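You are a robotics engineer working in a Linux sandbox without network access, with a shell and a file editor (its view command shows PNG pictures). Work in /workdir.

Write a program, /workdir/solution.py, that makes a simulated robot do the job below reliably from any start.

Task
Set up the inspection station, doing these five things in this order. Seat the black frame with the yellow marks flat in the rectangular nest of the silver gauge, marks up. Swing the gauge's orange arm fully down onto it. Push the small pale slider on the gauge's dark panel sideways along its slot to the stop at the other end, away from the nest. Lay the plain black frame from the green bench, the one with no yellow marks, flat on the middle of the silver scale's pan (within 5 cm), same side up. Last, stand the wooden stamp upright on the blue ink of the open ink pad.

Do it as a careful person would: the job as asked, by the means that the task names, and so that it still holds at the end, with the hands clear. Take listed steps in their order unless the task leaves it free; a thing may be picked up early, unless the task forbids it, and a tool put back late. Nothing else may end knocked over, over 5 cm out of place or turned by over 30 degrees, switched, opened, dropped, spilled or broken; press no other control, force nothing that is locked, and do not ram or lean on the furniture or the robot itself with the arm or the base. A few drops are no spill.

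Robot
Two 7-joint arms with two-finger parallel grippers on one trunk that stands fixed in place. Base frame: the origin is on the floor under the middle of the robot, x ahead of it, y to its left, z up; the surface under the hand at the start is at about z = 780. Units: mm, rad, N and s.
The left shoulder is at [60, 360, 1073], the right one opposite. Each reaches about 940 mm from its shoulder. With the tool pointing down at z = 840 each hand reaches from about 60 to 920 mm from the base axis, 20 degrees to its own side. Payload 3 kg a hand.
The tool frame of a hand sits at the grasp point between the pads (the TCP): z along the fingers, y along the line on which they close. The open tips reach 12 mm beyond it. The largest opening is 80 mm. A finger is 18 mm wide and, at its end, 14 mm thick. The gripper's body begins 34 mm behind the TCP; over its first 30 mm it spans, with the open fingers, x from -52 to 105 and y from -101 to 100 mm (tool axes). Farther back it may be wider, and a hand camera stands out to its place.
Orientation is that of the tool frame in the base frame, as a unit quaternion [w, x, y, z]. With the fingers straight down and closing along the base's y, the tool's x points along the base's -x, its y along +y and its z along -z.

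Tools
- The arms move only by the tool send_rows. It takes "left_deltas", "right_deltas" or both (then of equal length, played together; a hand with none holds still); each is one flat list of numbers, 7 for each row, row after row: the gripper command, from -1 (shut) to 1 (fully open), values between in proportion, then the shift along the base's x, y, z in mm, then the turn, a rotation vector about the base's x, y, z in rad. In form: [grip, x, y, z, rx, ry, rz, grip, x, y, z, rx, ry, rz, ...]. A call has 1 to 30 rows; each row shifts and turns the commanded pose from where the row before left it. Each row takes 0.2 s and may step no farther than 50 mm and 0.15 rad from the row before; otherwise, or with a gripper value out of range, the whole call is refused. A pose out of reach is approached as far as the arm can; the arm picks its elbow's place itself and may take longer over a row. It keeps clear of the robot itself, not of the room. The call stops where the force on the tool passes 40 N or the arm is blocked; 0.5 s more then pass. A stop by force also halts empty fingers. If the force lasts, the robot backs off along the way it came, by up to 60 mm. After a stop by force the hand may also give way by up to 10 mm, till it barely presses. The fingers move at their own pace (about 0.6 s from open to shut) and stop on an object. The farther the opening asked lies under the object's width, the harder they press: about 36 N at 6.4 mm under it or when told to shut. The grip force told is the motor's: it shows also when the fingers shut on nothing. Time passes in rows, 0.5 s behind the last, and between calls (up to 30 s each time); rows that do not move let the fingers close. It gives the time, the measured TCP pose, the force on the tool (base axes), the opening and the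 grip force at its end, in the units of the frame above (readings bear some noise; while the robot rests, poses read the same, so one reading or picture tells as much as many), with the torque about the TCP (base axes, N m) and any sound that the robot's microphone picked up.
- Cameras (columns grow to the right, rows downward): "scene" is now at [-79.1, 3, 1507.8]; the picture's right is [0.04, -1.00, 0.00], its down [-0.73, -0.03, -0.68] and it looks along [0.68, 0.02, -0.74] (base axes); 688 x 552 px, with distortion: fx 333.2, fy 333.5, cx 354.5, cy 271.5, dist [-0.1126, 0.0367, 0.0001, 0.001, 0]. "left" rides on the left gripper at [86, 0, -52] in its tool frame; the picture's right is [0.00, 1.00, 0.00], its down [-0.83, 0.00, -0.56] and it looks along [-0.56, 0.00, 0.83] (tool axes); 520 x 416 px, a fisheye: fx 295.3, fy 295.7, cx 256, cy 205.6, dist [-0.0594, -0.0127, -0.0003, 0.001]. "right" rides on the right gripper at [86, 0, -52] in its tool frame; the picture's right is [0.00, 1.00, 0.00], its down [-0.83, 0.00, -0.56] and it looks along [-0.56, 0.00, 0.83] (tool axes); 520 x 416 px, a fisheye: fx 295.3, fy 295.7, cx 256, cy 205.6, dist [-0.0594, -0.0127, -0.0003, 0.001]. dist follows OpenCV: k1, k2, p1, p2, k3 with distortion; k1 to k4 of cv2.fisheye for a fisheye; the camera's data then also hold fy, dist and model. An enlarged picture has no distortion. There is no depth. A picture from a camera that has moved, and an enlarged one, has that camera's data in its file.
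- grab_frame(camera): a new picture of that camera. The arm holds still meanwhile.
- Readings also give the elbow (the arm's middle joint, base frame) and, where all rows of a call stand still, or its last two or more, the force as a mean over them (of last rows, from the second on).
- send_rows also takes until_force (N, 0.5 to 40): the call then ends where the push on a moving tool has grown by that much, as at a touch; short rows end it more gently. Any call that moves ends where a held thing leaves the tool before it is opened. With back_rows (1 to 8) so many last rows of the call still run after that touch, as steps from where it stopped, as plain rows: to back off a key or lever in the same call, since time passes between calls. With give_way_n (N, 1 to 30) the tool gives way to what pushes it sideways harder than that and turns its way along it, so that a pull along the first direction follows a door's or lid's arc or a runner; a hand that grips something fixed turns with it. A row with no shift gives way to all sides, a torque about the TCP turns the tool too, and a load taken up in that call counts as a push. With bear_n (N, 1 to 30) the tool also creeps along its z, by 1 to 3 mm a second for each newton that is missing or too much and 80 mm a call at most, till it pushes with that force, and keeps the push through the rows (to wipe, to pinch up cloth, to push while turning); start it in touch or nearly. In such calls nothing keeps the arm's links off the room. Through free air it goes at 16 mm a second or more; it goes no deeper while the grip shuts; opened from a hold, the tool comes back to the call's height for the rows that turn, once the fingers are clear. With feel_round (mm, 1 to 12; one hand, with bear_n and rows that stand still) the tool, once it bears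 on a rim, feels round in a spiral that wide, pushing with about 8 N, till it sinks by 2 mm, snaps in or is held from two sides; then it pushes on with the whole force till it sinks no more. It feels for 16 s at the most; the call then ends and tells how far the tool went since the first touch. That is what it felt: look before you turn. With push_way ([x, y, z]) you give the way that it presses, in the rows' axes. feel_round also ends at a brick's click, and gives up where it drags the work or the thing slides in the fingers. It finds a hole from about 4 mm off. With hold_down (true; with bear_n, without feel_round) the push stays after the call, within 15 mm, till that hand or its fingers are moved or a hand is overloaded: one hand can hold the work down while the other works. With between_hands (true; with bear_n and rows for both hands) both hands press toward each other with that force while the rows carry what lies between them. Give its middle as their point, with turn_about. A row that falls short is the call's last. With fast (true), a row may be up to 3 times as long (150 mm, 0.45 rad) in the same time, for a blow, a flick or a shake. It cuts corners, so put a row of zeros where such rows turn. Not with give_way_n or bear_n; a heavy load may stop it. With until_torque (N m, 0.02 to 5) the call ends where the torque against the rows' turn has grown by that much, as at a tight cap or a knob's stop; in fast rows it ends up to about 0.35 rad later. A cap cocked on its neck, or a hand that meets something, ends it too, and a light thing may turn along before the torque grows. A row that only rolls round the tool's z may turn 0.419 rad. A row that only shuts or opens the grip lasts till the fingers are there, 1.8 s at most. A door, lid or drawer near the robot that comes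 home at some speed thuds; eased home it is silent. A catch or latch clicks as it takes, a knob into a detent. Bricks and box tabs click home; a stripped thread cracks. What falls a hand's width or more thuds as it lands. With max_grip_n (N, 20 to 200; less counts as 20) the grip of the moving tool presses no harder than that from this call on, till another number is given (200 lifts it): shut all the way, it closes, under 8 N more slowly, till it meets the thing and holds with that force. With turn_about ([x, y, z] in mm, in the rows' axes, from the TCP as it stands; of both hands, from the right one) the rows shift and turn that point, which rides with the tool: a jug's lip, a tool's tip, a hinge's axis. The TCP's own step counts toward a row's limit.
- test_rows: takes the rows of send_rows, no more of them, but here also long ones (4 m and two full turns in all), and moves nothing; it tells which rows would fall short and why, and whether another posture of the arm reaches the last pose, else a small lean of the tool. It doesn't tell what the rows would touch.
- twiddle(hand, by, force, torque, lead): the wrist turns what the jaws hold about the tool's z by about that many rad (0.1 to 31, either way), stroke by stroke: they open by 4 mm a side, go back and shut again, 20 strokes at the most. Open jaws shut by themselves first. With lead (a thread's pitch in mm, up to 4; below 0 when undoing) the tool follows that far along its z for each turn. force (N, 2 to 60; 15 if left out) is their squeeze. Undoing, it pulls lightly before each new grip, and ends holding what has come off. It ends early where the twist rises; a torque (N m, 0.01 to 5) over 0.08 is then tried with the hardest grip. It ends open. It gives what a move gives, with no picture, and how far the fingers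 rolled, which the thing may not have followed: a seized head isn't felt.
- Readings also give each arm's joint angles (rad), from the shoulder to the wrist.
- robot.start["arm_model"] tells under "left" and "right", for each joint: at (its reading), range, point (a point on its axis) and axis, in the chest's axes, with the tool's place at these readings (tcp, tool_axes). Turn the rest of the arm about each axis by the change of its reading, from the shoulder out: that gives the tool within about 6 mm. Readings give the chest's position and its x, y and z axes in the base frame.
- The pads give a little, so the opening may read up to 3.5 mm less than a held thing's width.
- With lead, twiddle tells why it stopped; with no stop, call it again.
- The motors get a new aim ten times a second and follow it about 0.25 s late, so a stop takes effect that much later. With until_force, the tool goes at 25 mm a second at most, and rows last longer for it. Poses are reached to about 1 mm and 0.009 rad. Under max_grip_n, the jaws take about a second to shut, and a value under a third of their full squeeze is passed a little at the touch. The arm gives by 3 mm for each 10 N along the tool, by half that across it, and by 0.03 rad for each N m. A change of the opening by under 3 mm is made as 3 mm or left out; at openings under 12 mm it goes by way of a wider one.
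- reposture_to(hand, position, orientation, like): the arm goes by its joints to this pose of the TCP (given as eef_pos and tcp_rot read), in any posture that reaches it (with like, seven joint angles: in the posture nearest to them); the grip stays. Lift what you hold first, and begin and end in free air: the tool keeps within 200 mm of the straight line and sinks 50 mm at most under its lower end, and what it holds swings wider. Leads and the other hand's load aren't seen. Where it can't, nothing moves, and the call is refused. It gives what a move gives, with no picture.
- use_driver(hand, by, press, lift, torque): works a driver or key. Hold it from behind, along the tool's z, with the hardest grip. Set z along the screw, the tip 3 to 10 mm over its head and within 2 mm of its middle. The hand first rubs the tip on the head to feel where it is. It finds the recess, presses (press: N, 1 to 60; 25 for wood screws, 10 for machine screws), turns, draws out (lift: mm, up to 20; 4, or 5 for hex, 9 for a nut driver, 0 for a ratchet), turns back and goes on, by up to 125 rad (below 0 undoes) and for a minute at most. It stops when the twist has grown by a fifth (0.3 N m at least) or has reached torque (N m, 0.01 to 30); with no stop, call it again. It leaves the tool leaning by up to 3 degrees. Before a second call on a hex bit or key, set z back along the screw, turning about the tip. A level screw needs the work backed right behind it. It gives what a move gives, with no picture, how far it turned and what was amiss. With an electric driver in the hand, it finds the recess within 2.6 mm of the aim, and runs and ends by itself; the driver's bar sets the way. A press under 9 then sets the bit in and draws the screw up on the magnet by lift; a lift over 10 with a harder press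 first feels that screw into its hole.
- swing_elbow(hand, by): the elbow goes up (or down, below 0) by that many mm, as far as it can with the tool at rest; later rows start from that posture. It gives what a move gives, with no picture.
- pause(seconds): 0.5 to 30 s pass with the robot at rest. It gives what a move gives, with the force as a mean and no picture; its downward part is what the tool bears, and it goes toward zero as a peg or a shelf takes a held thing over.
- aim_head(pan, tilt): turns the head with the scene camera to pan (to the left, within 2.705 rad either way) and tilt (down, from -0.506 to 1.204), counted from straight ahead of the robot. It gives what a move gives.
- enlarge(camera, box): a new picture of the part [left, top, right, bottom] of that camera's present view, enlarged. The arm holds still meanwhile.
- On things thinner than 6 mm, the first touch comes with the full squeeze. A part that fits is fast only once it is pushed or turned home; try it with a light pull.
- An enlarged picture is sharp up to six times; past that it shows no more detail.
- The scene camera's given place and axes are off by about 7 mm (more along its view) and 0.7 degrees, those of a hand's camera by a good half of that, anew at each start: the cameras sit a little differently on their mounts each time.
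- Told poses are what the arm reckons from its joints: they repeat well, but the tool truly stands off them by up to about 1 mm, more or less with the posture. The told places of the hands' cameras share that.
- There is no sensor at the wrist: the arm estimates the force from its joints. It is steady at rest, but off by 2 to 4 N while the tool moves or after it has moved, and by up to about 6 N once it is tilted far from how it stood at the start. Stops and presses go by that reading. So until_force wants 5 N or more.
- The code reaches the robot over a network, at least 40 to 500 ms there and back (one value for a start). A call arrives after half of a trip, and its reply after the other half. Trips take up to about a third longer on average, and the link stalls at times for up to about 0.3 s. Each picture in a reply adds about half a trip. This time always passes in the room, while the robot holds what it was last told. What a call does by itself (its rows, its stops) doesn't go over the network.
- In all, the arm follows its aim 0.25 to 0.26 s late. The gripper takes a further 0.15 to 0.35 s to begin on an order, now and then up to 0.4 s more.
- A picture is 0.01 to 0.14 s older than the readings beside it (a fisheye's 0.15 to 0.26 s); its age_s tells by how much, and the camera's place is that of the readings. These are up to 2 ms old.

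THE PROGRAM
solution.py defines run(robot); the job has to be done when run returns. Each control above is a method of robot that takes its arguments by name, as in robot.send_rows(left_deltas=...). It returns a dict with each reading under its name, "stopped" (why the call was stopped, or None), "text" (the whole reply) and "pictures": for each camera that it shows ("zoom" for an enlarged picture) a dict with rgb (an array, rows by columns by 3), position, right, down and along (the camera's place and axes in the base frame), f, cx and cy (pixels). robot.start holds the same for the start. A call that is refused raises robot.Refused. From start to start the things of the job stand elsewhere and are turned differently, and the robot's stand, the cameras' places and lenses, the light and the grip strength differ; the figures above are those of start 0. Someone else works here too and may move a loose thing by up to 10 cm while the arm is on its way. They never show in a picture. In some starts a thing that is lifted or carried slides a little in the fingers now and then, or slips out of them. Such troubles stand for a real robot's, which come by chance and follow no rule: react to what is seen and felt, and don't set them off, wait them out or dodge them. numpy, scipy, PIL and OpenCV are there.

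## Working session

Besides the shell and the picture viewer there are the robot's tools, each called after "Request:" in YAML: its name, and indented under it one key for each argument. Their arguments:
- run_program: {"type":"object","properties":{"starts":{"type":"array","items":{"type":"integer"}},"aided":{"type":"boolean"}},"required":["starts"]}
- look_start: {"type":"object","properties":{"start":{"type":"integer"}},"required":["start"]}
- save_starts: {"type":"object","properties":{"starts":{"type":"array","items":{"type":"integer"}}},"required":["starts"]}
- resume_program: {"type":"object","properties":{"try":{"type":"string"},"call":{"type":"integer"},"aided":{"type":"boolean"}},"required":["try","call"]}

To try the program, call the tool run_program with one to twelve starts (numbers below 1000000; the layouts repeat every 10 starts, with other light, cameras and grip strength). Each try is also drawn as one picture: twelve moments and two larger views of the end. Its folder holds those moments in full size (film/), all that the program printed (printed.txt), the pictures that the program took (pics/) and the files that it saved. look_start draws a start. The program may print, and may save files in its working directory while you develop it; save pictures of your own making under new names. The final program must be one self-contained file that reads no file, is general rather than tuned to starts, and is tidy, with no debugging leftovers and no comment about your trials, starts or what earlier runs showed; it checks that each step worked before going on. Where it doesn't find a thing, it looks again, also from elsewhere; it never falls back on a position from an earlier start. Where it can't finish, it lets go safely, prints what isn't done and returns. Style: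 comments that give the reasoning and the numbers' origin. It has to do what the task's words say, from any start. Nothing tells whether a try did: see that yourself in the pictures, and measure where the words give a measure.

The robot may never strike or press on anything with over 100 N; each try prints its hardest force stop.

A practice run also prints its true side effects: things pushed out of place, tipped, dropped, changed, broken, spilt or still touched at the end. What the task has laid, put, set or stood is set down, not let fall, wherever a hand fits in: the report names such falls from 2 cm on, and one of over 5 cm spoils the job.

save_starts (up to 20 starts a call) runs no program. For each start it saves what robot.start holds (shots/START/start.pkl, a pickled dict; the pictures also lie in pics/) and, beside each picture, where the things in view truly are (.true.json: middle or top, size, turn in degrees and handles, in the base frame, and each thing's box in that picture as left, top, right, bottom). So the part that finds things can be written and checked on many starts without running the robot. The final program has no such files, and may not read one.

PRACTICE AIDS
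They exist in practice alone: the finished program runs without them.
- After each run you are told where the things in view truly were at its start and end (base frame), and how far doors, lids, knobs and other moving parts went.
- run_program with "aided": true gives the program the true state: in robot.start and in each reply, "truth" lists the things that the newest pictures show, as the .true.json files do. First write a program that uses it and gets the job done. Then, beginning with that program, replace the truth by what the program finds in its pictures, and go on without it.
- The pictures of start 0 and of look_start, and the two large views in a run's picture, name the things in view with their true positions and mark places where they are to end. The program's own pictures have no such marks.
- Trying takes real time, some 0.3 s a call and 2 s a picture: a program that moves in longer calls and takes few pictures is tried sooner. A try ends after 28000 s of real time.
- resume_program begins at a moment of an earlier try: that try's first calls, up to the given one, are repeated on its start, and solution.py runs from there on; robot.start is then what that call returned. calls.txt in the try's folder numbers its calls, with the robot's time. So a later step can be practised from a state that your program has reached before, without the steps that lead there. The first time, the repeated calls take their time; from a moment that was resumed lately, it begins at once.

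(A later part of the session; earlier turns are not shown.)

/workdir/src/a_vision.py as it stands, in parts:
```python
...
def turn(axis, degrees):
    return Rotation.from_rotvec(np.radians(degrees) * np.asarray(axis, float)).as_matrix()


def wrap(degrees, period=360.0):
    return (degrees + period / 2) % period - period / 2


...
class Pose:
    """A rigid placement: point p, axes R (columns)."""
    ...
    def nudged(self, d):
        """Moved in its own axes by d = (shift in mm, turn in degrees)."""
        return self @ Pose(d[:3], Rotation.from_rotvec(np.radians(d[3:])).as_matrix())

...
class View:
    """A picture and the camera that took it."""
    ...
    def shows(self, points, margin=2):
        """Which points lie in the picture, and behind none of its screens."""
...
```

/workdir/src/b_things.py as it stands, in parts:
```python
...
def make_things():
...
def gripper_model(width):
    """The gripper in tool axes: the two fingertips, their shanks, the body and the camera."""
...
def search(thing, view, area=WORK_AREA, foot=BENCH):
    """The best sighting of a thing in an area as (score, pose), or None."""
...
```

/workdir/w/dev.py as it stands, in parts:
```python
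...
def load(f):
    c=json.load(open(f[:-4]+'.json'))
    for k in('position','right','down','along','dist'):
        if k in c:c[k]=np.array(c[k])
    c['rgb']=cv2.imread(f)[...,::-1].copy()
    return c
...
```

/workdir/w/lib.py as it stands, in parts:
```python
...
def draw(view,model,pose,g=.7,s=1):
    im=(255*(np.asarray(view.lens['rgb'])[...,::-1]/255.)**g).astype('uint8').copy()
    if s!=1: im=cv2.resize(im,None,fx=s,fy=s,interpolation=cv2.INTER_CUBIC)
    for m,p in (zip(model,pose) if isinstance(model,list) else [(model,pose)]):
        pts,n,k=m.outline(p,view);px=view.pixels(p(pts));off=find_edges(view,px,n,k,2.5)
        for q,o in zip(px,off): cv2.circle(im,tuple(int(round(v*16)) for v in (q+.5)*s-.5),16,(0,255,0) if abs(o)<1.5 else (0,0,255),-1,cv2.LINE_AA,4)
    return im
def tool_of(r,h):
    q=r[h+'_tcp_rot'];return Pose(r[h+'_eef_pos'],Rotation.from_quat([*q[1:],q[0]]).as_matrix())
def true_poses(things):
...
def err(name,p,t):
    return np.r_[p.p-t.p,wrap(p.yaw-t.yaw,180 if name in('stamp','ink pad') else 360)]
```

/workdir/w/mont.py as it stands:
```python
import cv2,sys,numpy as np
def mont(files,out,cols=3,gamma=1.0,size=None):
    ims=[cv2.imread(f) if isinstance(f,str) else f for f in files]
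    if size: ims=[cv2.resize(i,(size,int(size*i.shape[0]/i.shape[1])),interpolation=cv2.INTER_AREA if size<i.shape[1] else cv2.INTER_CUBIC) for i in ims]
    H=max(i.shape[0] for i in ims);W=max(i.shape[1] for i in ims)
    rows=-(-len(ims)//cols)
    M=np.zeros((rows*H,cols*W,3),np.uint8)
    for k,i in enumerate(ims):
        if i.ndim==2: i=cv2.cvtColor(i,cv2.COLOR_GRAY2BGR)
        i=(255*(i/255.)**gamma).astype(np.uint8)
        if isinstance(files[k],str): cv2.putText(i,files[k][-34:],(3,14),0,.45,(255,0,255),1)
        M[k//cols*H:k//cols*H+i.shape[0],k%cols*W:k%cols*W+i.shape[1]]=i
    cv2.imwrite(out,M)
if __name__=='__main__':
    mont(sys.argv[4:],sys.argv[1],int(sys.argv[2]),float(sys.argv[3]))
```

View /workdir/start0/pics/000_scene.png

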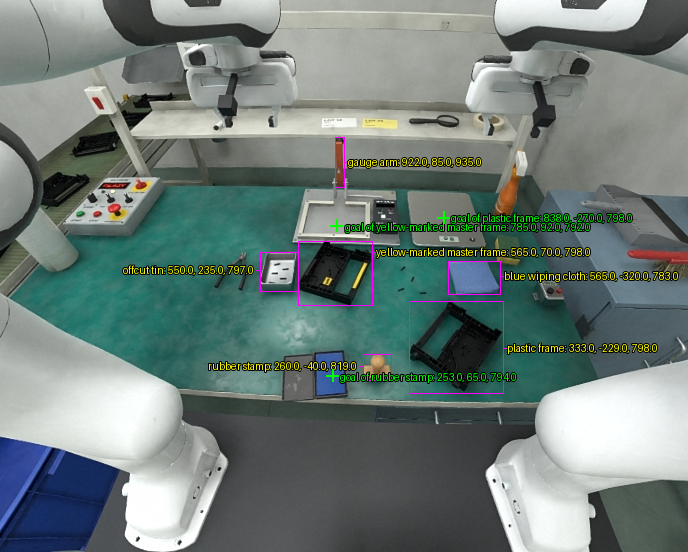

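```bash
cd /workdir/w; cat > lay.py <<'E'
from lib import *
np.set_printoptions(suppress=True,precision=0,linewidth=220)
for i in range(10):
    th=json.load(open(f'/workdir/shots/{i}/pics/000_scene.true.json'))['things'];T=true_poses(th)
    s=pickle.load(open(f'/workdir/shots/{i}/start.pkl','rb'))
    print(i,' '.join(f"{k[:6]}({v.p[0]:.0f},{v.p[1]:.0f},{v.yaw:.0f})" for k,v in T.items()), [(t['name'][:10],t['centre'][:2]) for t in th if 'tin' in t['name'] or 'bottle' in t['name']], s['chest position'], s['head pan, tilt'])
for i in range(10,13):
    th=json.load(open(f'/workdir/shots/{i}/pics/000_scene.true.json'))['things'];T=true_poses(th)
    s=pickle.load(open(f'/workdir/shots/{i}/start.pkl','rb'))
    print(i,' '.join(f"{k[:6]}({v.p[0]:.0f},{v.p[1]:.0f},{v.yaw:.0f})" for k,v in T.items()), s['chest position'], s['left_eef_pos'], s['right_eef_pos'])
things=make_things()
np.set_printoptions(suppress=True,precision=1,linewidth=220)
for i in (3,7,8,4):
    s=pickle.load(open(f'/workdir/shots/{i}/start.pkl','rb'));T=true_poses(json.load(open(f'/workdir/shots/{i}/pics/000_scene.true.json'))['things'])
    for c in ('scene','left'):
        v=View(s['pictures'][c])
        if c!='scene':v.screens=[(gripper_model(80),tool_of(s,c))]
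        for th in things[:4]:
            r=search(th,v)
            if r: print(i,c,th.name,round(r[0],2),err(th.name,r[1],T[th.name]))
E
python3 lay.py
```

```text
0 marked(565,70,162) gauge(785,92,0) plain (333,-229,-39) scale(820,-270,0) stamp(260,-40,94) ink pa(253,65,7) [('offcut tin', [550.0, 235.0])] [-0.1, 0.0, 1072.9] [0.035, 0.826]
1 marked(581,-131,-179) gauge(785,-108,0) plain (315,-483,-15) scale(820,-470,0) stamp(449,-333,95) ink pa(382,0,8) [('offcut tin', [550.0, 35.0])] [0.1, -0.0, 1072.8] [-0.583, 0.97]
2 marked(513,37,168) gauge(785,92,0) plain (294,-235,-120) scale(820,-270,0) stamp(310,12,-149) ink pa(323,369,165) [('offcut tin', [550.0, 235.0])] [0.1, 0.0, 1073.0] [0.126, 0.782]
3 marked(456,-184,9) gauge(785,-108,0) plain (376,-503,-5) scale(820,-470,0) stamp(282,-218,44) ink pa(293,87,-62) [] [-0.0, 0.2, 1073.0] [-0.546, 0.913]
4 marked(521,-144,-167) gauge(785,-108,0) plain (337,-371,-150) scale(820,-470,0) stamp(285,3,122) ink pa(257,236,171) [('offcut tin', [550.0, 35.0])] [0.1, -0.1, 1073.1] [-0.11, 0.81]
5 marked(567,24,13) gauge(785,92,0) plain (301,-321,19) scale(820,-270,0) stamp(398,-124,87) ink pa(350,387,87) [('offcut tin', [550.0, 235.0])] [0.0, -0.1, 1072.9] [-0.023, 0.791]
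6 marked(436,61,91) gauge(785,92,0) plain (295,-274,55) scale(820,-270,0) stamp(345,211,-118) ink pa(374,393,98) [('offcut tin', [550.0, 235.0])] [-0.1, -0.1, 1073.0] [-0.017, 0.794]
7 marked(415,-296,-92) gauge(785,-158,0) plain (395,-535,-179) scale(820,-520,0) stamp(270,-202,49) ink pa(387,-76,-13) [('offcut tin', [550.0, -15.0])] [-0.1, -0.0, 1073.0] [-0.297, 0.763]
8 marked(540,257,-90) gauge(785,292,0) plain (301,-85,28) scale(820,-70,0) stamp(395,290,-52) ink pa(290,511,13) [('offcut tin', [550.0, 435.0])] [-0.1, 0.0, 1073.0] [0.307, 0.895]
9 marked(553,-166,1) gauge(785,-108,0) plain (344,-303,176) scale(820,-470,0) stamp(296,-116,92) ink pa(260,238,-121) [('offcut tin', [550.0, 35.0])] [-0.1, -0.0, 1073.0] [-0.176, 0.871]
10 marked(565,70,162) gauge(785,92,0) plain (332,-229,-39) scale(820,-270,0) stamp(260,-40,94) ink pa(253,65,7) [-0.1, -0.1, 1073.1] [657.0, 220.0, 1202.1] [506.4, -266.1, 1172.9]
11 marked(581,-131,-179) gauge(785,-108,0) plain (315,-483,-15) scale(820,-470,0) stamp(449,-333,95) ink pa(382,0,8) [-0.0, 0.0, 1073.2] [483.5, 38.4, 1148.6] [372.8, -374.5, 1182.8]
12 marked(513,37,168) gauge(785,92,0) plain (294,-235,-120) scale(820,-270,0) stamp(310,12,-149) ink pa(323,369,165) [-0.0, 0.1, 1073.0] [575.7, 270.9, 1148.3] [557.1, -192.9, 1192.5]
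3 scene gauge 0.65 [-25.6  11.2   0.   -0.5]
3 scene scale 0.44 [-27.3  20.1   0.   -0. ]
3 scene marked frame 0.71 [-13.9  15.1   0.   -1.5]
3 scene plain frame 0.5 [-21.4  20.8   0.   -0.2]
3 left gauge 0.71 [-10.4  -1.7   0.    0.1]
3 left scale 0.83 [-9.2 -2.6  0.   0.1]
3 left marked frame 0.39 [-9.  -3.6  0.  -0.4]
3 left plain frame 0.12 [427.  239.3   0.    5.2]
7 scene gauge 0.67 [-31.7   3.7   0.    0.1]
7 scene scale 0.8 [-26.5  11.5   0.    0.3]
7 scene marked frame 0.68 [-18.9   7.6   0.    0.3]
7 scene plain frame 0.81 [-18.3   7.4   0.    0.3]
7 left gauge 0.53 [-0.1  7.8  0.   0.4]
7 left scale 0.57 [-4.4 16.2  0.   0.4]
7 left plain frame 0.18 [419.1 243.9   0.  179.1]
8 scene gauge 0.63 [-16.9  -9.8   0.    0.2]
8 scene scale 0.63 [-15.6 361.2   0.   -0.2]
8 scene marked frame 0.72 [-10.3  -6.4   0.    1. ]
8 scene plain frame 0.82 [-7.8 -2.9  0.  -0.1]
8 left gauge 0.63 [  0.7 -10.4   0.    0.1]
8 left scale 0.52 [  1.3 363.4   0.    0.1]
8 left marked frame 0.76 [ 3.6 -8.3  0.   0.1]
8 left plain frame 0.29 [45.5 11.8  0.  -0.4]
4 scene gauge 0.38 [  1.3 -10.7   0.    0.5]
4 scene scale 0.89 [  8.2 -17.1   0.    0. ]
4 scene marked frame 0.81 [  2.1 -11.9   0.    0.2]
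4 scene plain frame 0.71 [  0.9 -13.9   0.    0.2]
4 left gauge 0.47 [-3.9 -8.9  0.  -0.3]
4 left scale 0.53 [ -3.4 365.6   0.   -0.4]
4 left marked frame 0.68 [ 0.1 -8.   0.  -0.4]
4 left plain frame 0.72 [ 0.4 -6.   0.  -0.1]
```

View /workdir/w/m0.png

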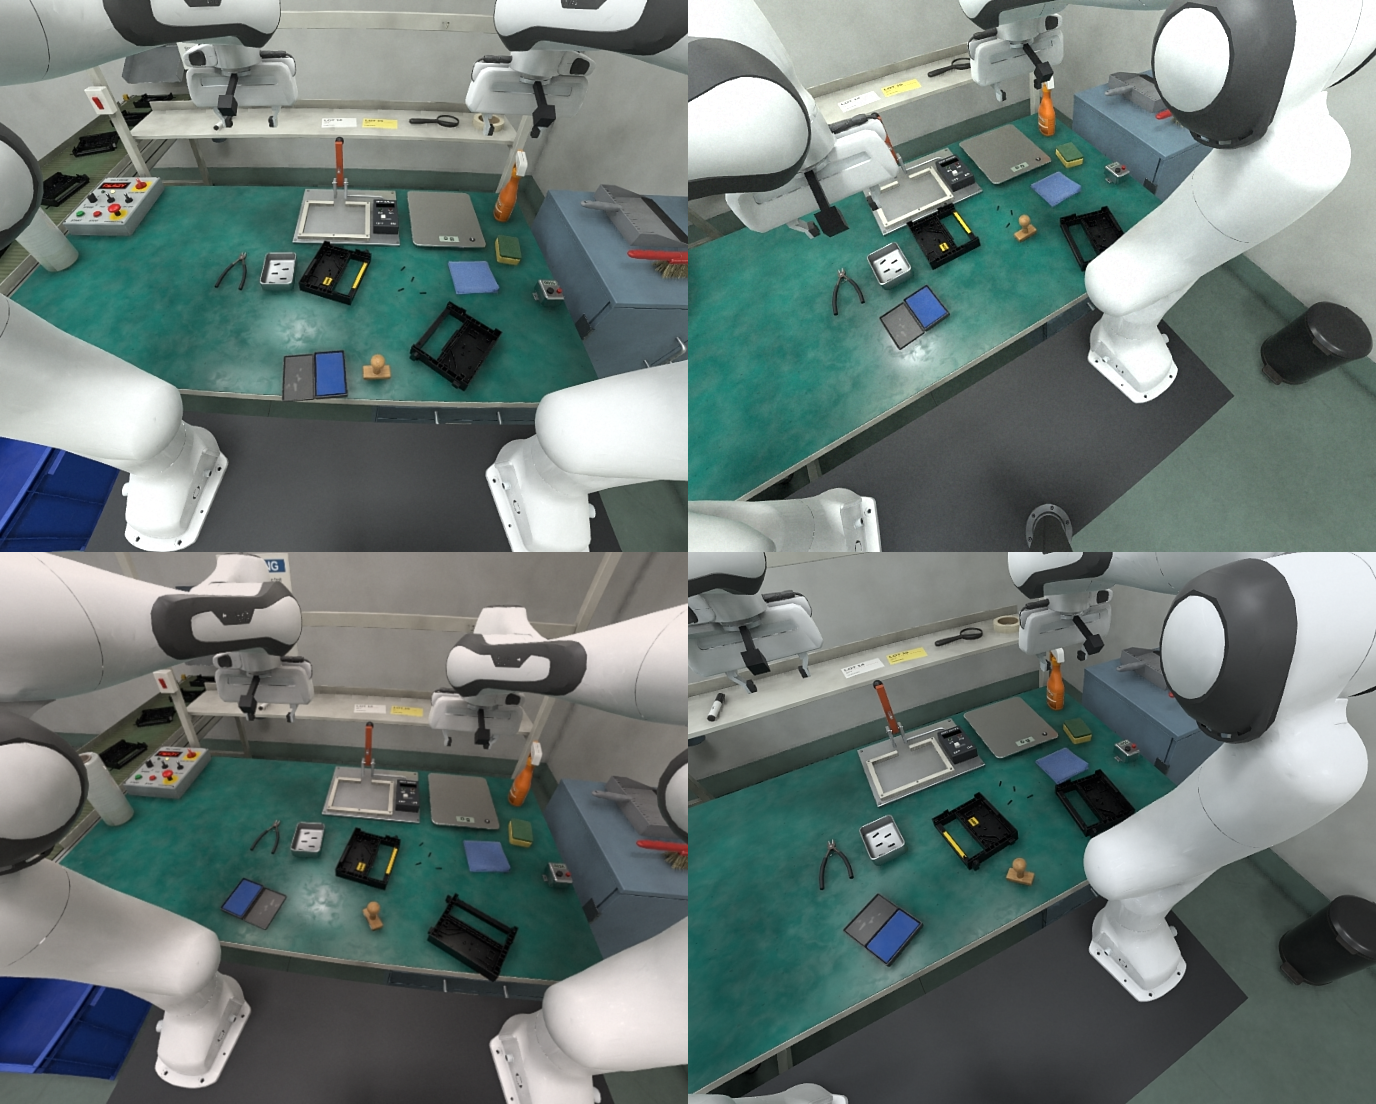

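```bash
cd /workdir; python3 - <<'E'
import json,glob
seen={}
for f in glob.glob('shots/*/pics/000_*.true.json'):
    for t in json.load(open(f))['things']:
        seen.setdefault(t['name'],t)
for k,t in seen.items(): print(k,{a:b for a,b in t.items() if a in('size','foot_top_z','top_z','moves')})
E
cat > src/c_arm.py <<'E'


# ---------------------------------------------------------------- the arms

DOWN = np.diag([-1.0, 1, -1])  # fingers down, closing along y, camera on the robot's side
CAMERA, CAMERA_SLANT = np.array([86, 0, -52.0]), 34.2  # its place in tool axes; its angle to the fingers
WRIST = (0, 0, -207)  # where the forearm ends, in tool axes

# Steps in mm per row of 0.2 s. A collision at NEAR ends at about 55 N, so BRISK is kept for free air.
BRISK, NEAR, SLOW = 40.0, 20.0, 8.0
CRUISE = BENCH + 190  # the empty hand, even tilted, passes above the stamp and the gauge's panel
TURNING_RING = (380, 560)  # from the shoulder: a held frame swings clear of the robot and of the gauge


class Trouble(Exception):
    """An attempt went wrong; the message says how."""


def hand_axes(yaw, pitch=0, roll=0):
    """Pitch above 0 points the fingers away from the camera's side."""
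    return turn(Z, yaw) @ turn(Y, -pitch) @ turn(X, roll) @ DOWN


class Arm:
    def __init__(self, robot, side):
        self.robot, self.side, self.reading = robot, side, robot.start
        self.outward = 1 if side == "left" else -1
        self.shoulder = np.add(robot.start["chest position"], robot.start["arm_model"][side]["point"][1])
        self.wrist_middle = -45 * self.outward  # the last joint turns 164 degrees either way from here
        self.opening = 80.0
        self.mount, self.calibrated = np.zeros(6), False
        # High and to its own side: out of the other arm's way, and overlooking its half of the bench.
        self.rest = self.from_polar([440, 20 * self.outward, BENCH + 420, 0, -24, 0])

    @property
    def tool(self):
        w, x, y, z = self.reading[self.side + "_tcp_rot"]
        return Pose(self.reading[self.side + "_eef_pos"], Rotation.from_quat([x, y, z, w]).as_matrix())

    @property
    def width(self):
        return self.reading[self.side + "_width"]

    def polar(self, pose):
        """Radius, bearing and height about the shoulder; the hand's twist from that bearing, pitch and roll.

        Moving evenly in these keeps the hand off the robot and the wrist off its stops.
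        """
        x, y, _ = pose.p - self.shoulder
        bearing = np.degrees(np.arctan2(y, x))
        yaw, dip, roll = Rotation.from_matrix(pose.R @ DOWN).as_euler("ZYX", degrees=True)
        twist = wrap(yaw - bearing - self.wrist_middle) + self.wrist_middle
        return np.array([np.hypot(x, y), bearing, pose.p[2], twist, -dip, roll])

    def from_polar(self, polar):
        radius, bearing, z, twist, pitch, roll = polar
        x, y, _ = self.shoulder + turn(Z, bearing) @ (radius * X)
        return Pose((x, y, z), hand_axes(bearing + twist, pitch, roll))

    def slack(self, pose):
        """About how many mm a pose lies inside the arm's range (limits as test_rows reports them)."""
        wrist = pose(WRIST) - self.shoulder
        twist_left = 156 - abs(self.polar(pose)[3] - self.wrist_middle)
        return min(np.hypot(*wrist[:2]) - 290, 795 - np.linalg.norm(wrist), 3 * twist_left)

    def route(self, start, goal, height=CRUISE):
        """Waypoints: up to the height, into the turning ring, round, out again and down."""
        ends = [self.polar(start), self.polar(goal)]
        for end in ends:
            end[2] = max(end[2], height)
        turning = [np.r_[np.clip(end[0], *TURNING_RING), end[1:]] for end in ends]
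        if np.linalg.norm((ends[0] - ends[1])[[1, 3]]) < 12:
            turning = []
        return [self.from_polar(polar) for polar in (ends[0], *turning, ends[1])] + [goal]

    def rows(self, waypoints, step):
        rows, last = [], self.tool
        for goal in waypoints:
            start = self.polar(last)
            change = self.polar(goal) - start
            way = np.linalg.norm([change[0], np.radians(change[1]) * max(start[0], start[0] + change[0]), change[2]])
            swing = abs(change[1] + change[3]) + abs(change[4]) + abs(change[5])
            # Five mm count as one degree, which keeps BRISK rows under the limit of 0.15 rad.
            for share in np.linspace(0, 1, int(np.ceil(max(way, 5 * swing) / step - 1e-3)) + 1)[1:]:
                pose = self.from_polar(start + share * change)
                rows.append([self.opening / 40 - 1, *(pose.p - last.p), *Rotation.from_matrix(pose.R @ last.R.T).as_rotvec()])
                last = pose
        return rows

    def flat(self, rows):
        return {self.side + "_deltas": [float(value) for row in rows for value in row]}

    def can_follow(self, waypoints):
        rows = next(rows for rows in (self.rows(waypoints, step) for step in (90, 130, 200, 400)) if len(rows) <= 30)
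        try:
            return "every row is in reach" in self.robot.test_rows(**self.flat(rows))
        except self.robot.Refused:  # too long to be tested; move() still notices a shortfall
            return True

    def send(self, rows, **options):
        """Plays rows, then lets the arm settle; gives the reason if it was stopped."""
        rows = rows + [[self.opening / 40 - 1, 0, 0, 0, 0, 0, 0]] * 2
        for first in range(0, len(rows), 30):
            self.reading = self.robot.send_rows(**self.flat(rows[first:first + 30]), **options)
            if self.reading["stopped"]:
                break
        return self.reading["stopped"]

    def move(self, waypoints, step=NEAR, tolerance=8):
        stopped = self.send(self.rows(waypoints, step))
        if stopped or np.linalg.norm(self.tool.p - waypoints[-1].p) > tolerance:
            raise Trouble(f"the {self.side} arm did not arrive ({stopped or 'out of reach'})")

    def feel(self, goal, force=8):
        """Creeps toward a pose; tells whether it touched something. 8 N is twice the force reading's error."""
        return bool(self.send(self.rows([goal], SLOW), until_force=force))

    def travel(self, goal):
        """Takes the empty hand anywhere, slowly while it is low."""
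        lift, *across, goal = self.route(self.tool, goal)
        if lift.p[2] > self.tool.p[2] + 1:
            self.move([lift], tolerance=25)
        self.move(across, BRISK, tolerance=25)
        if across[-1].p[2] > goal.p[2] + 1:
            self.move([goal])

    def grip(self, opening, **options):
        self.opening = opening
        self.send([], **options)

    def viewpoint(self, point, distance, bearing=0, spin=0, lean=None):
        """A tool pose from which the camera faces a point: leaning out from the vertical the more,
        the farther that is, from a bearing off the shoulder's, and spun about the line of sight."""
        radius, own_bearing = self.polar(Pose(point, DOWN))[:2]
        if lean is None:
            lean = np.clip((radius - 330) / 12, 0, 42)
        sight = turn(Z, own_bearing + bearing) @ turn(Y, -lean)
        axes = sight @ hand_axes(spin, -CAMERA_SLANT)
        poses = (Pose(point + sight @ (away * Z) - axes @ CAMERA, axes) for away in np.arange(distance, 800, 25))
        return next((pose for pose in poses if self.slack(pose) > 10), None)

    def view(self):
        picture = self.robot.grab_frame(camera=self.side)["pictures"][self.side]
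        view = View(picture, self.mount)
        view.screens = [(gripper_model(self.width), self.tool)]
        return view
E
cat > w/build.py <<'E'
import glob,sys
src=''.join(open(f).read() for f in sorted(glob.glob('/workdir/src/[0a-y]_*.py')))
for tail in sys.argv[1:]: src+='\n\n'+open(f'/workdir/w/{tail}.py').read()
open('/workdir/solution.py','w').write(src); compile(src,'solution.py','exec'); print(len(src.splitlines()),'lines')
E
cat > w/exp_cal.py <<'E'
def run(robot):
    import pickle
    arms=[Arm(robot,s) for s in('left','right')]
    robot.aim_head(pan=0,tilt=.85)
    for a in arms: a.travel(a.rest)
    out={'views':[]}
    r=robot.grab_frame(camera='scene');T=r['truth'];out['scene']=r['pictures']['scene'];out['truth']=T
    for a in arms:
        v=a.view();out['rest_'+a.side]=(v.lens,a.tool.p,a.tool.R,a.width)
    N=np.array([t['top'] for t in T if t['name']=='gauge nest'][0])
    for a in arms:
        for d,b,s in((330,0,0),(350,20,60),(350,-20,-60),(480,0,0),(260,0,0)):
            p=a.viewpoint(N+[20,-40,0],d,b,s)
            if p is None: print('none',a.side,d,b,s);continue
            try:a.travel(p)
            except Trouble as e: print(e,a.side,d,b,s,a.polar(p).round(),a.reading['text'][:300]);continue
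            v=a.view();out['views'].append((a.side,(d,b,s),v.lens,a.tool.p,a.tool.R,a.width))
        a.travel(a.rest)
    pickle.dump(out,open('cal.pkl','wb'))
    print(a.reading['time_s'],a.reading['right_tcp_rot'])
E
python3 w/build.py exp_cal
```

```text
yellow-marked master frame {'size': [190.0, 150.0, 36.0], 'foot_top_z': [780.0, 816.0]}
gauge nest {'size': [196.0, 156.0]}
gauge arm {'moves': 'turns'}
gauge switch {'moves': 'slides'}
plastic frame {'size': [190.0, 150.0, 36.0], 'foot_top_z': [780.0, 816.0]}
kitchen scale pan {'size': [206.0, 210.0]}
rubber stamp {'size': [62.0, 32.0, 78.0], 'foot_top_z': [780.0, 858.0]}
ink pad {'size': [96.0, 58.0]}
blue wiping cloth {'top_z': 800.0}
plastic offcut {'size': [19.0, 6.0, 5.0], 'foot_top_z': [780.0, 785.0]}
count key {'moves': 'slides'}
kitchen scale tare button {'moves': 'slides'}
offcut tin {'size': [90.0, 120.0, 35.0], 'foot_top_z': [780.0, 815.0]}
sprue nippers {'size': [150.0, 35.0, 13.0], 'foot_top_z': [779.0, 791.0]}
black nipper handle {'moves': 'turns'}
kitchen scale {'size': [230.0, 290.0, 18.0], 'foot_top_z': [780.0, 798.0]}
small spray bottle trigger {'moves': 'turns'}
597 lines
```

Request:
run_program:
  starts: [3,7,8]
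  aided: true

```text
start 3: the program ran to its end; ended at 75 s after 34 calls; force stops 0; side effects: none; picture: runs/006_start3/film.png
truly, at the start (base frame, mm): yellow-marked master frame middle [456.0, -184.0, 798.0], turned 9.0 degrees; gauge nest top [785.0, -108.0, 792.0], turned -90.0 degrees; gauge arm middle [922.0, -115.0, 935.0], turned to 85.0 degrees (shut 0.0, open 108.0); gauge switch middle [760.0, -262.0, 833.0], slid to 0.0 (shut 0.0, open 18.0); plastic frame middle [376.0, -503.0, 798.0], turned -5.0 degrees; kitchen scale pan top [838.0, -470.0, 798.0], turned -90.0 degrees; rubber stamp middle [282.0, -218.0, 819.0], turned 44.0 degrees; ink pad top [293.0, 87.0, 794.0], turned -62.0 degrees; blue wiping cloth middle [565.0, -520.0, 783.0], its own corners [[501.0, -463.0, 781.0], [500.0, -469.0, 783.0], [503.0, -469.0, 784.0], [506.0, -464.0, 786.0]], 27% lying open; plastic offcut middle [500.0, -369.0, 783.0], turned -87.0 degrees; plastic offcut middle [549.0, -345.0, 783.0], turned -23.0 degrees; plastic offcut middle [510.0, -309.0, 783.0], turned -63.0 degrees; plastic offcut middle [589.0, -319.0, 783.0], turned -39.0 degrees; count key middle [487.0, -709.0, 824.0], slid to -0.0 (shut 0.0, open 5.0); kitchen scale tare button middle [707.0, -544.0, 799.0], slid to -0.0 (shut 0.0, open 2.0); plastic offcut middle [587.0, 51.0, 787.0], turned -69.0 degrees
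truly, at the end (base frame, mm): yellow-marked master frame middle [456.0, -184.0, 798.0], turned 9.0 degrees; gauge nest top [785.0, -108.0, 792.0], turned -90.0 degrees; gauge arm middle [922.0, -115.0, 935.0], turned to 85.0 degrees (shut 0.0, open 108.0); gauge switch middle [760.0, -262.0, 833.0], slid to 0.0 (shut 0.0, open 18.0); plastic frame middle [376.0, -503.0, 798.0], turned -5.0 degrees; kitchen scale pan top [838.0, -470.0, 798.0], turned -90.0 degrees; rubber stamp middle [282.0, -218.0, 819.0], turned 44.0 degrees; ink pad top [293.0, 87.0, 794.0], turned -62.0 degrees; stretch film roll middle [580.0, 760.0, 905.0], turned -90.0 degrees; count key middle [487.0, -709.0, 824.0], slid to -0.0 (shut 0.0, open 5.0); blue wiping cloth middle [565.0, -520.0, 783.0], its own corners [[501.0, -463.0, 781.0], [500.0, -469.0, 783.0], [503.0, -469.0, 784.0], [506.0, -464.0, 786.0]], 27% lying open; zero key middle [487.0, -734.0, 824.0], slid to -0.0 (shut 0.0, open 5.0); plastic offcut middle [500.0, -369.0, 783.0], turned -87.0 degrees
truly, parts that move: gauge arm turns from 0 (shut) to 108 (open) degrees: 85 at the start, 85 to 85 on the way, 85 at the end; gauge switch slides from 0 (shut) to 18 (open) mm: 0 at the start, 0 to 0 on the way, 0 at the end; count key slides from 0 (shut) to 5 (open) mm: -0 at the start, -0 to -0 on the way, -0 at the end; kitchen scale tare button slides from 0 (shut) to 2 (open) mm: -0 at the start, -0 to -0 on the way, -0 at the end; zero key slides from 0 (shut) to 5 (open) mm: -0 at the start, -0 to -0 on the way, -0 at the end; black nipper handle turns from 0 (shut) to 20 (open) degrees: 20 at the start, 20 to 20 on the way, 20 at the end
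75.3 [-0.205, 0.169, 0.963, 0.038]

start 7: the program ran to its end; ended at 74 s after 32 calls; force stops 0; side effects: none; picture: runs/006_start7/film.png
truly, at the start (base frame, mm): yellow-marked master frame middle [415.0, -296.0, 798.0], turned -92.0 degrees; gauge nest top [785.0, -158.0, 792.0], turned -90.0 degrees; gauge arm middle [922.0, -165.0, 935.0], turned to 85.0 degrees (shut 0.0, open 108.0); gauge switch middle [760.0, -312.0, 833.0], slid to 0.0 (shut 0.0, open 18.0); plastic frame middle [395.0, -535.0, 798.0], turned -179.0 degrees; kitchen scale pan top [838.0, -520.0, 798.0], turned -90.0 degrees; rubber stamp middle [270.0, -202.0, 819.0], turned 49.0 degrees; ink pad top [387.0, -76.0, 794.0], turned -13.0 degrees; plastic offcut middle [587.0, 1.0, 787.0], turned -69.0 degrees; offcut tin middle [550.0, -15.0, 797.0], turned -87.0 degrees; plastic offcut middle [569.0, -27.0, 787.0], turned -83.0 degrees; plastic offcut middle [551.0, 1.0, 787.0], turned -85.0 degrees; sprue nippers middle [563.0, 101.0, 785.0], turned 6.0 degrees; plastic offcut middle [533.0, -27.0, 787.0], turned -85.0 degrees; plastic offcut middle [515.0, 1.0, 787.0], turned -102.0 degrees; black nipper handle middle [556.0, 143.0, 785.0], turned to 20.0 degrees (shut 0.0, open 20.0)
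truly, at the end (base frame, mm): yellow-marked master frame middle [415.0, -296.0, 798.0], turned -92.0 degrees; gauge nest top [785.0, -158.0, 792.0], turned -90.0 degrees; gauge arm middle [922.0, -165.0, 935.0], turned to 85.0 degrees (shut 0.0, open 108.0); gauge switch middle [760.0, -312.0, 833.0], slid to 0.0 (shut 0.0, open 18.0); plastic frame middle [395.0, -535.0, 798.0], turned -179.0 degrees; kitchen scale pan top [838.0, -520.0, 798.0], turned -90.0 degrees; rubber stamp middle [270.0, -202.0, 819.0], turned 49.0 degrees; ink pad top [387.0, -76.0, 794.0], turned -13.0 degrees; stretch film roll middle [580.0, 710.0, 905.0], turned -90.0 degrees; plastic offcut middle [500.0, -419.0, 783.0], turned -87.0 degrees; blue wiping cloth middle [565.0, -570.0, 783.0], its own corners [[501.0, -513.0, 781.0], [500.0, -519.0, 783.0], [503.0, -519.0, 784.0], [506.0, -514.0, 786.0]], 27% lying open; plastic offcut middle [549.0, -395.0, 783.0], turned -23.0 degrees; emergency stop knob middle [748.0, 575.0, 860.0], slid to 0.0 (shut 0.0, open 7.0); plastic offcut middle [509.0, -359.0, 783.0], turned -63.0 degrees
truly, parts that move: gauge arm turns from 0 (shut) to 108 (open) degrees: 85 at the start, 85 to 85 on the way, 85 at the end; gauge switch slides from 0 (shut) to 18 (open) mm: 0 at the start, 0 to 0 on the way, 0 at the end; black nipper handle turns from 0 (shut) to 20 (open) degrees: 20 at the start, 20 to 20 on the way, 20 at the end; emergency stop knob slides from 0 (shut) to 7 (open) mm: 0 at the start, 0 to 0 on the way, 0 at the end
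74.1 [-0.208, 0.17, 0.963, 0.034]

start 8: the program ran to its end; ended at 73 s after 32 calls; force stops 0; side effects: none; picture: runs/006_start8/film.png
truly, at the start (base frame, mm): yellow-marked master frame middle [540.0, 257.0, 798.0], turned -90.0 degrees; gauge nest top [785.0, 292.0, 792.0], turned -90.0 degrees; gauge arm middle [922.0, 285.0, 935.0], turned to 85.0 degrees (shut 0.0, open 108.0); gauge switch middle [760.0, 138.0, 833.0], slid to 0.0 (shut 0.0, open 18.0); plastic frame middle [301.0, -85.0, 798.0], turned 28.0 degrees; kitchen scale pan top [838.0, -70.0, 798.0], turned -90.0 degrees; rubber stamp middle [395.0, 290.0, 819.0], turned -52.0 degrees; ink pad top [290.0, 511.0, 794.0], turned 13.0 degrees; offcut tin middle [550.0, 435.0, 797.0], turned -87.0 degrees; ink pad middle [282.0, 546.0, 788.0], turned 13.0 degrees; sprue nippers middle [563.0, 552.0, 785.0], turned 6.0 degrees
truly, at the end (base frame, mm): yellow-marked master frame middle [540.0, 257.0, 798.0], turned -90.0 degrees; gauge nest top [785.0, 292.0, 792.0], turned -90.0 degrees; gauge arm middle [922.0, 285.0, 935.0], turned to 85.0 degrees (shut 0.0, open 108.0); gauge switch middle [760.0, 138.0, 833.0], slid to 0.0 (shut 0.0, open 18.0); plastic frame middle [301.0, -85.0, 798.0], turned 28.0 degrees; kitchen scale pan top [838.0, -70.0, 798.0], turned -90.0 degrees; rubber stamp middle [395.0, 290.0, 819.0], turned -52.0 degrees; ink pad top [290.0, 511.0, 794.0], turned 13.0 degrees; hand brush middle [520.0, -610.0, 919.0], turned -87.0 degrees; zero key middle [487.0, -334.0, 824.0], slid to -0.0 (shut 0.0, open 5.0); offcut tin middle [550.0, 435.0, 797.0], turned -87.0 degrees; sprue nippers middle [563.0, 552.0, 785.0], turned 6.0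 degrees; plastic offcut middle [551.0, 451.0, 787.0], turned -85.0 degrees; count key middle [487.0, -309.0, 824.0], slid to -0.0 (shut 0.0, open 5.0); black nipper handle middle [556.0, 593.0, 785.0], turned to 20.0 degrees (shut 0.0, open 20.0); plastic offcut middle [587.0, 451.0, 787.0], turned -69.0 degrees
truly, parts that move: gauge arm turns from 0 (shut) to 108 (open) degrees: 85 at the start, 85 to 85 on the way, 85 at the end; gauge switch slides from 0 (shut) to 18 (open) mm: 0 at the start, 0 to 0 on the way, 0 at the end; black nipper handle turns from 0 (shut) to 20 (open) degrees: 20 at the start, 20 to 20 on the way, 20 at the end; zero key slides from 0 (shut) to 5 (open) mm: -0 at the start, -0 to -0 on the way, -0 at the end; count key slides from 0 (shut) to 5 (open) mm: -0 at the start, -0 to -0 on the way, -0 at the end; kitchen scale tare button slides from 0 (shut) to 2 (open) mm: -0 at the start, -0 to -0 on the way, -0 at the end; top drawer slides from 0 (shut) to 380 (open) mm: 0 at the start, 0 to 0 on the way, 0 at the end
73.3 [-0.206, 0.169, 0.963, 0.036]
```

```bash
cd /workdir/w; cat > t2.py <<'E'
from lib import *
import time
np.set_printoptions(suppress=True,precision=1,linewidth=200)
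ims=[]
for run in sys.argv[1:]:
    d=pickle.load(open(f'/workdir/runs/{run}/cal.pkl','rb'));things=make_things();g=things[0]
    i=run.split('start')[1];T=true_poses(json.load(open(f'/workdir/shots/{i}/pics/000_scene.true.json'))['things'])
    ims.append(cv2.resize(d['scene']['rgb'][...,::-1],(520,416)))
    for side in('left','right'):
        vs=[]
        for s,k,l,p,R,w in d['views']:
            if s!=side:continue
            v=View(l);v.screens=[(gripper_model(w),Pose(p,R))];vs.append(v)
        t0=time.time()
        r=search(g,vs[0],(700,870,T['gauge'].p[1]-100,T['gauge'].p[1]+100))
        print(run,side,'first',err('gauge',r[1],T['gauge']),r[2:])
        for sel in([0,1,2],[0,1,2,3],[0,1,2,3,4]):
            pose,share,m=fit(g.model,r[1],[vs[j] for j in sel],reaches=(14,10,6,4,3,2.5,2.5),mount_leeway=MOUNT)
            print('   ',sel,err('gauge',pose,T['gauge']),round(share,2),np.round(m,2).tolist(),round(time.time()-t0,1))
        for v in vs: v.camera=v.told.nudged(m)
        print('    single',[ (err('gauge',fit(g.model,pose,[v])[0],T['gauge'])[[0,1,3]]) for v in vs])
        l,p,R,w=d['rest_'+side];v=View(l,m);v.screens=[(gripper_model(w),Pose(p,R))]
        o=[]
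        for th in things:
            if v.shows(T[th.name].p[None])[0]:
                q,sh,_=fit(th.model,T[th.name],[v]);o.append(f"{th.name[:6]} {err(th.name,q,T[th.name])[[0,1,3]]} {sh:.2f}")
        print('    rest',*o)
        if len(ims)<12: ims+= [draw(v,[t.model for t in things],[T[t.name] for t in things])]+([draw(vs[1],g.model,pose)] if side=='left' else [])
cv2.imwrite('a.png',np.vstack([np.hstack(ims[i:i+4]) for i in range(0,12,4)])[:,:] )
E
python3 t2.py 006_start3 006_start7 006_start8
```

```text
006_start3 left first [-5.9  3.3  0.  -0. ] (0.7934628411323256, 0.838150289017341)
    [0, 1, 2] [ 0.3 -1.5  0.  -0. ] 0.94 [-1.62, 3.62, 3.96, -0.58, 0.22, 0.25] 1.0
    [0, 1, 2, 3] [ 0.3 -1.5  0.   0. ] 0.93 [-1.66, 3.03, 4.02, -0.69, 0.23, 0.26] 1.3
    [0, 1, 2, 3, 4] [ 0.2 -1.3  0.   0.1] 0.94 [-1.95, 3.11, 3.74, -0.68, 0.27, 0.23] 1.6
    single [array([ 0.2, -1.4,  0.1]), array([ 0.2, -1.5,  0.1]), array([ 0.2, -1.4, -0. ]), array([-1. , -1.2,  0.1]), array([ 0.3, -1.2,  0. ])]
    rest marked [-0.2  0.3 -1.2] 0.99 ink pa [1.5 2.3 0.3] 0.97
006_start3 right first [ 3.8 -2.2  0.  -0.1] (0.793319971268331, 0.9362139917695473)
    [0, 1, 2] [-0.4 -0.1  0.  -0.1] 0.93 [3.24, -0.61, -2.16, 0.39, 0.02, -0.07] 1.0
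    [0, 1, 2, 3] [-0.5 -0.2  0.  -0. ] 0.94 [2.76, -0.77, -2.2, 0.36, 0.1, -0.07] 1.2
    [0, 1, 2, 3, 4] [-0.5 -0.2  0.   0. ] 0.94 [2.75, -0.97, -2.22, 0.33, 0.1, -0.13] 1.5
    single [array([-0.6,  0. ,  0. ]), array([-0.5, -0.2,  0. ]), array([-0.6, -0.4, -0.1]), array([-0.8, -0.5, -0.1]), array([-0.5, -0.1,  0. ])]
    rest gauge [-0.   1.1  0.2] 1.00 scale [ 0.5 -0.  -0.2] 0.95 marked [ 0.6  1.1 -0.2] 0.98 plain  [ 0.1 -0.2 -0.4] 0.93 stamp [-2.8  4.7  0.5] 0.75 ink pa [ 0.8 -0.8 -0.1] 0.88
006_start7 left first [5.4 9.3 0.  0.1] (0.7461712609671555, 0.5424710424710425)
    [0, 1, 2] [ 0.1 -0.5  0.   0.1] 0.93 [-6.09, 1.53, -7.89, -0.12, -0.07, 0.18] 1.3
    [0, 1, 2, 3] [ 0.  -0.7  0.   0.2] 0.93 [-6.43, 1.98, -7.78, -0.05, 0.01, 0.11] 1.6
    [0, 1, 2, 3, 4] [ 0.  -0.6  0.   0.2] 0.94 [-6.73, 1.87, -8.07, -0.06, 0.05, 0.15] 2.0
    single [array([ 0.2, -0.2,  0.1]), array([-0.1, -0.5,  0.2]), array([ 0.1, -0.5,  0.1]), array([-0.2, -0.8,  0.2]), array([ 0.2, -0.7,  0.2])]
    rest ink pa [1.7 0.9 0.4] 0.98
006_start7 right first [-8.7 -1.4  0.   0.4] (0.7703566255565958, 0.3596673596673597)
    [0, 1, 2] [-1.7 -1.5  0.   0.2] 0.93 [2.52, 0.84, -6.83, -0.18, -0.17, -0.1] 0.9
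    [0, 1, 2, 3] [-1.7 -1.5  0.   0.1] 0.94 [2.78, 0.68, -6.87, -0.21, -0.21, -0.05] 1.2
    [0, 1, 2, 3, 4] [-1.7 -1.5  0.   0.1] 0.93 [3.03, 0.3, -6.98, -0.26, -0.25, -0.03] 1.5
    single [array([-1.8, -1.5,  0.1]), array([-1.7, -1.4,  0.1]), array([-1.8, -1.5,  0. ]), array([-2. , -1.4, -0. ]), array([-1.5, -1.7,  0.1])]
    rest gauge [-2.4  1.3  0.2] 0.99 scale [-1.5  0.3  0.2] 0.92 marked [-1.3 -0.   0.4] 0.98 plain  [-0.8  0.2 -0.2] 0.88 stamp [-5.4  4.  -0.2] 0.80 ink pa [-1.3 -1.2  0.5] 0.99
006_start8 left first [  1.5 -12.    0.    0.2] (0.7650034210519281, 0.8229755178907722)
    [0, 1, 2] [-0.8 -2.6  0.   0.3] 0.9 [3.21, -0.92, -4.04, 0.18, 0.65, 0.14] 1.3
    [0, 1, 2, 3] [-0.8 -2.6  0.   0.2] 0.91 [3.5, -1.03, -4.02, 0.16, 0.6, 0.14] 1.5
    [0, 1, 2, 3, 4] [-0.8 -2.6  0.   0.2] 0.92 [3.59, -1.16, -4.1, 0.14, 0.59, 0.19] 1.9
    single [array([-0.8, -2.7,  0.2]), array([-0.8, -2.4,  0.2]), array([-0.8, -2.5,  0.1]), array([-1.3, -2.4,  0.1]), array([-0.7, -2.8,  0.2])]
    rest scale [1.1 0.7 0.1] 0.98 marked [ 0.1 -1.6  0.2] 0.98 plain  [ 1.4 -0.4 -0.4] 0.97 stamp [ 0.3 -2.4 -2.3] 1.00 ink pa [ 0.8 -2.6 -0.5] 0.99
006_start8 right first [ 4.1 -2.5  0.  -0.3] (0.7708753626892092, 0.9452554744525548)
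    [0, 1, 2] [ 1.1 -0.2  0.  -0.2] 0.97 [1.56, 0.01, -2.3, 0.08, 0.24, -0.17] 1.0
    [0, 1, 2, 3] [ 1.1 -0.2  0.  -0.2] 0.96 [1.52, -0.08, -2.17, 0.06, 0.25, -0.16] 1.2
    [0, 1, 2, 3, 4] [ 1.2 -0.2  0.  -0.2] 0.96 [1.6, -0.14, -1.94, 0.04, 0.24, -0.2] 1.6
    single [array([ 0.9, -0.9, -0.1]), array([ 1.3,  0.2, -0.2]), array([ 1.3, -0.2, -0.2]), array([ 0.8, -0.6, -0.1]), array([ 0.8, -0.7, -0. ])]
    rest scale [ 1.7  0.  -0.1] 0.98 plain  [ 0.9 -0.5 -0. ] 0.94
```

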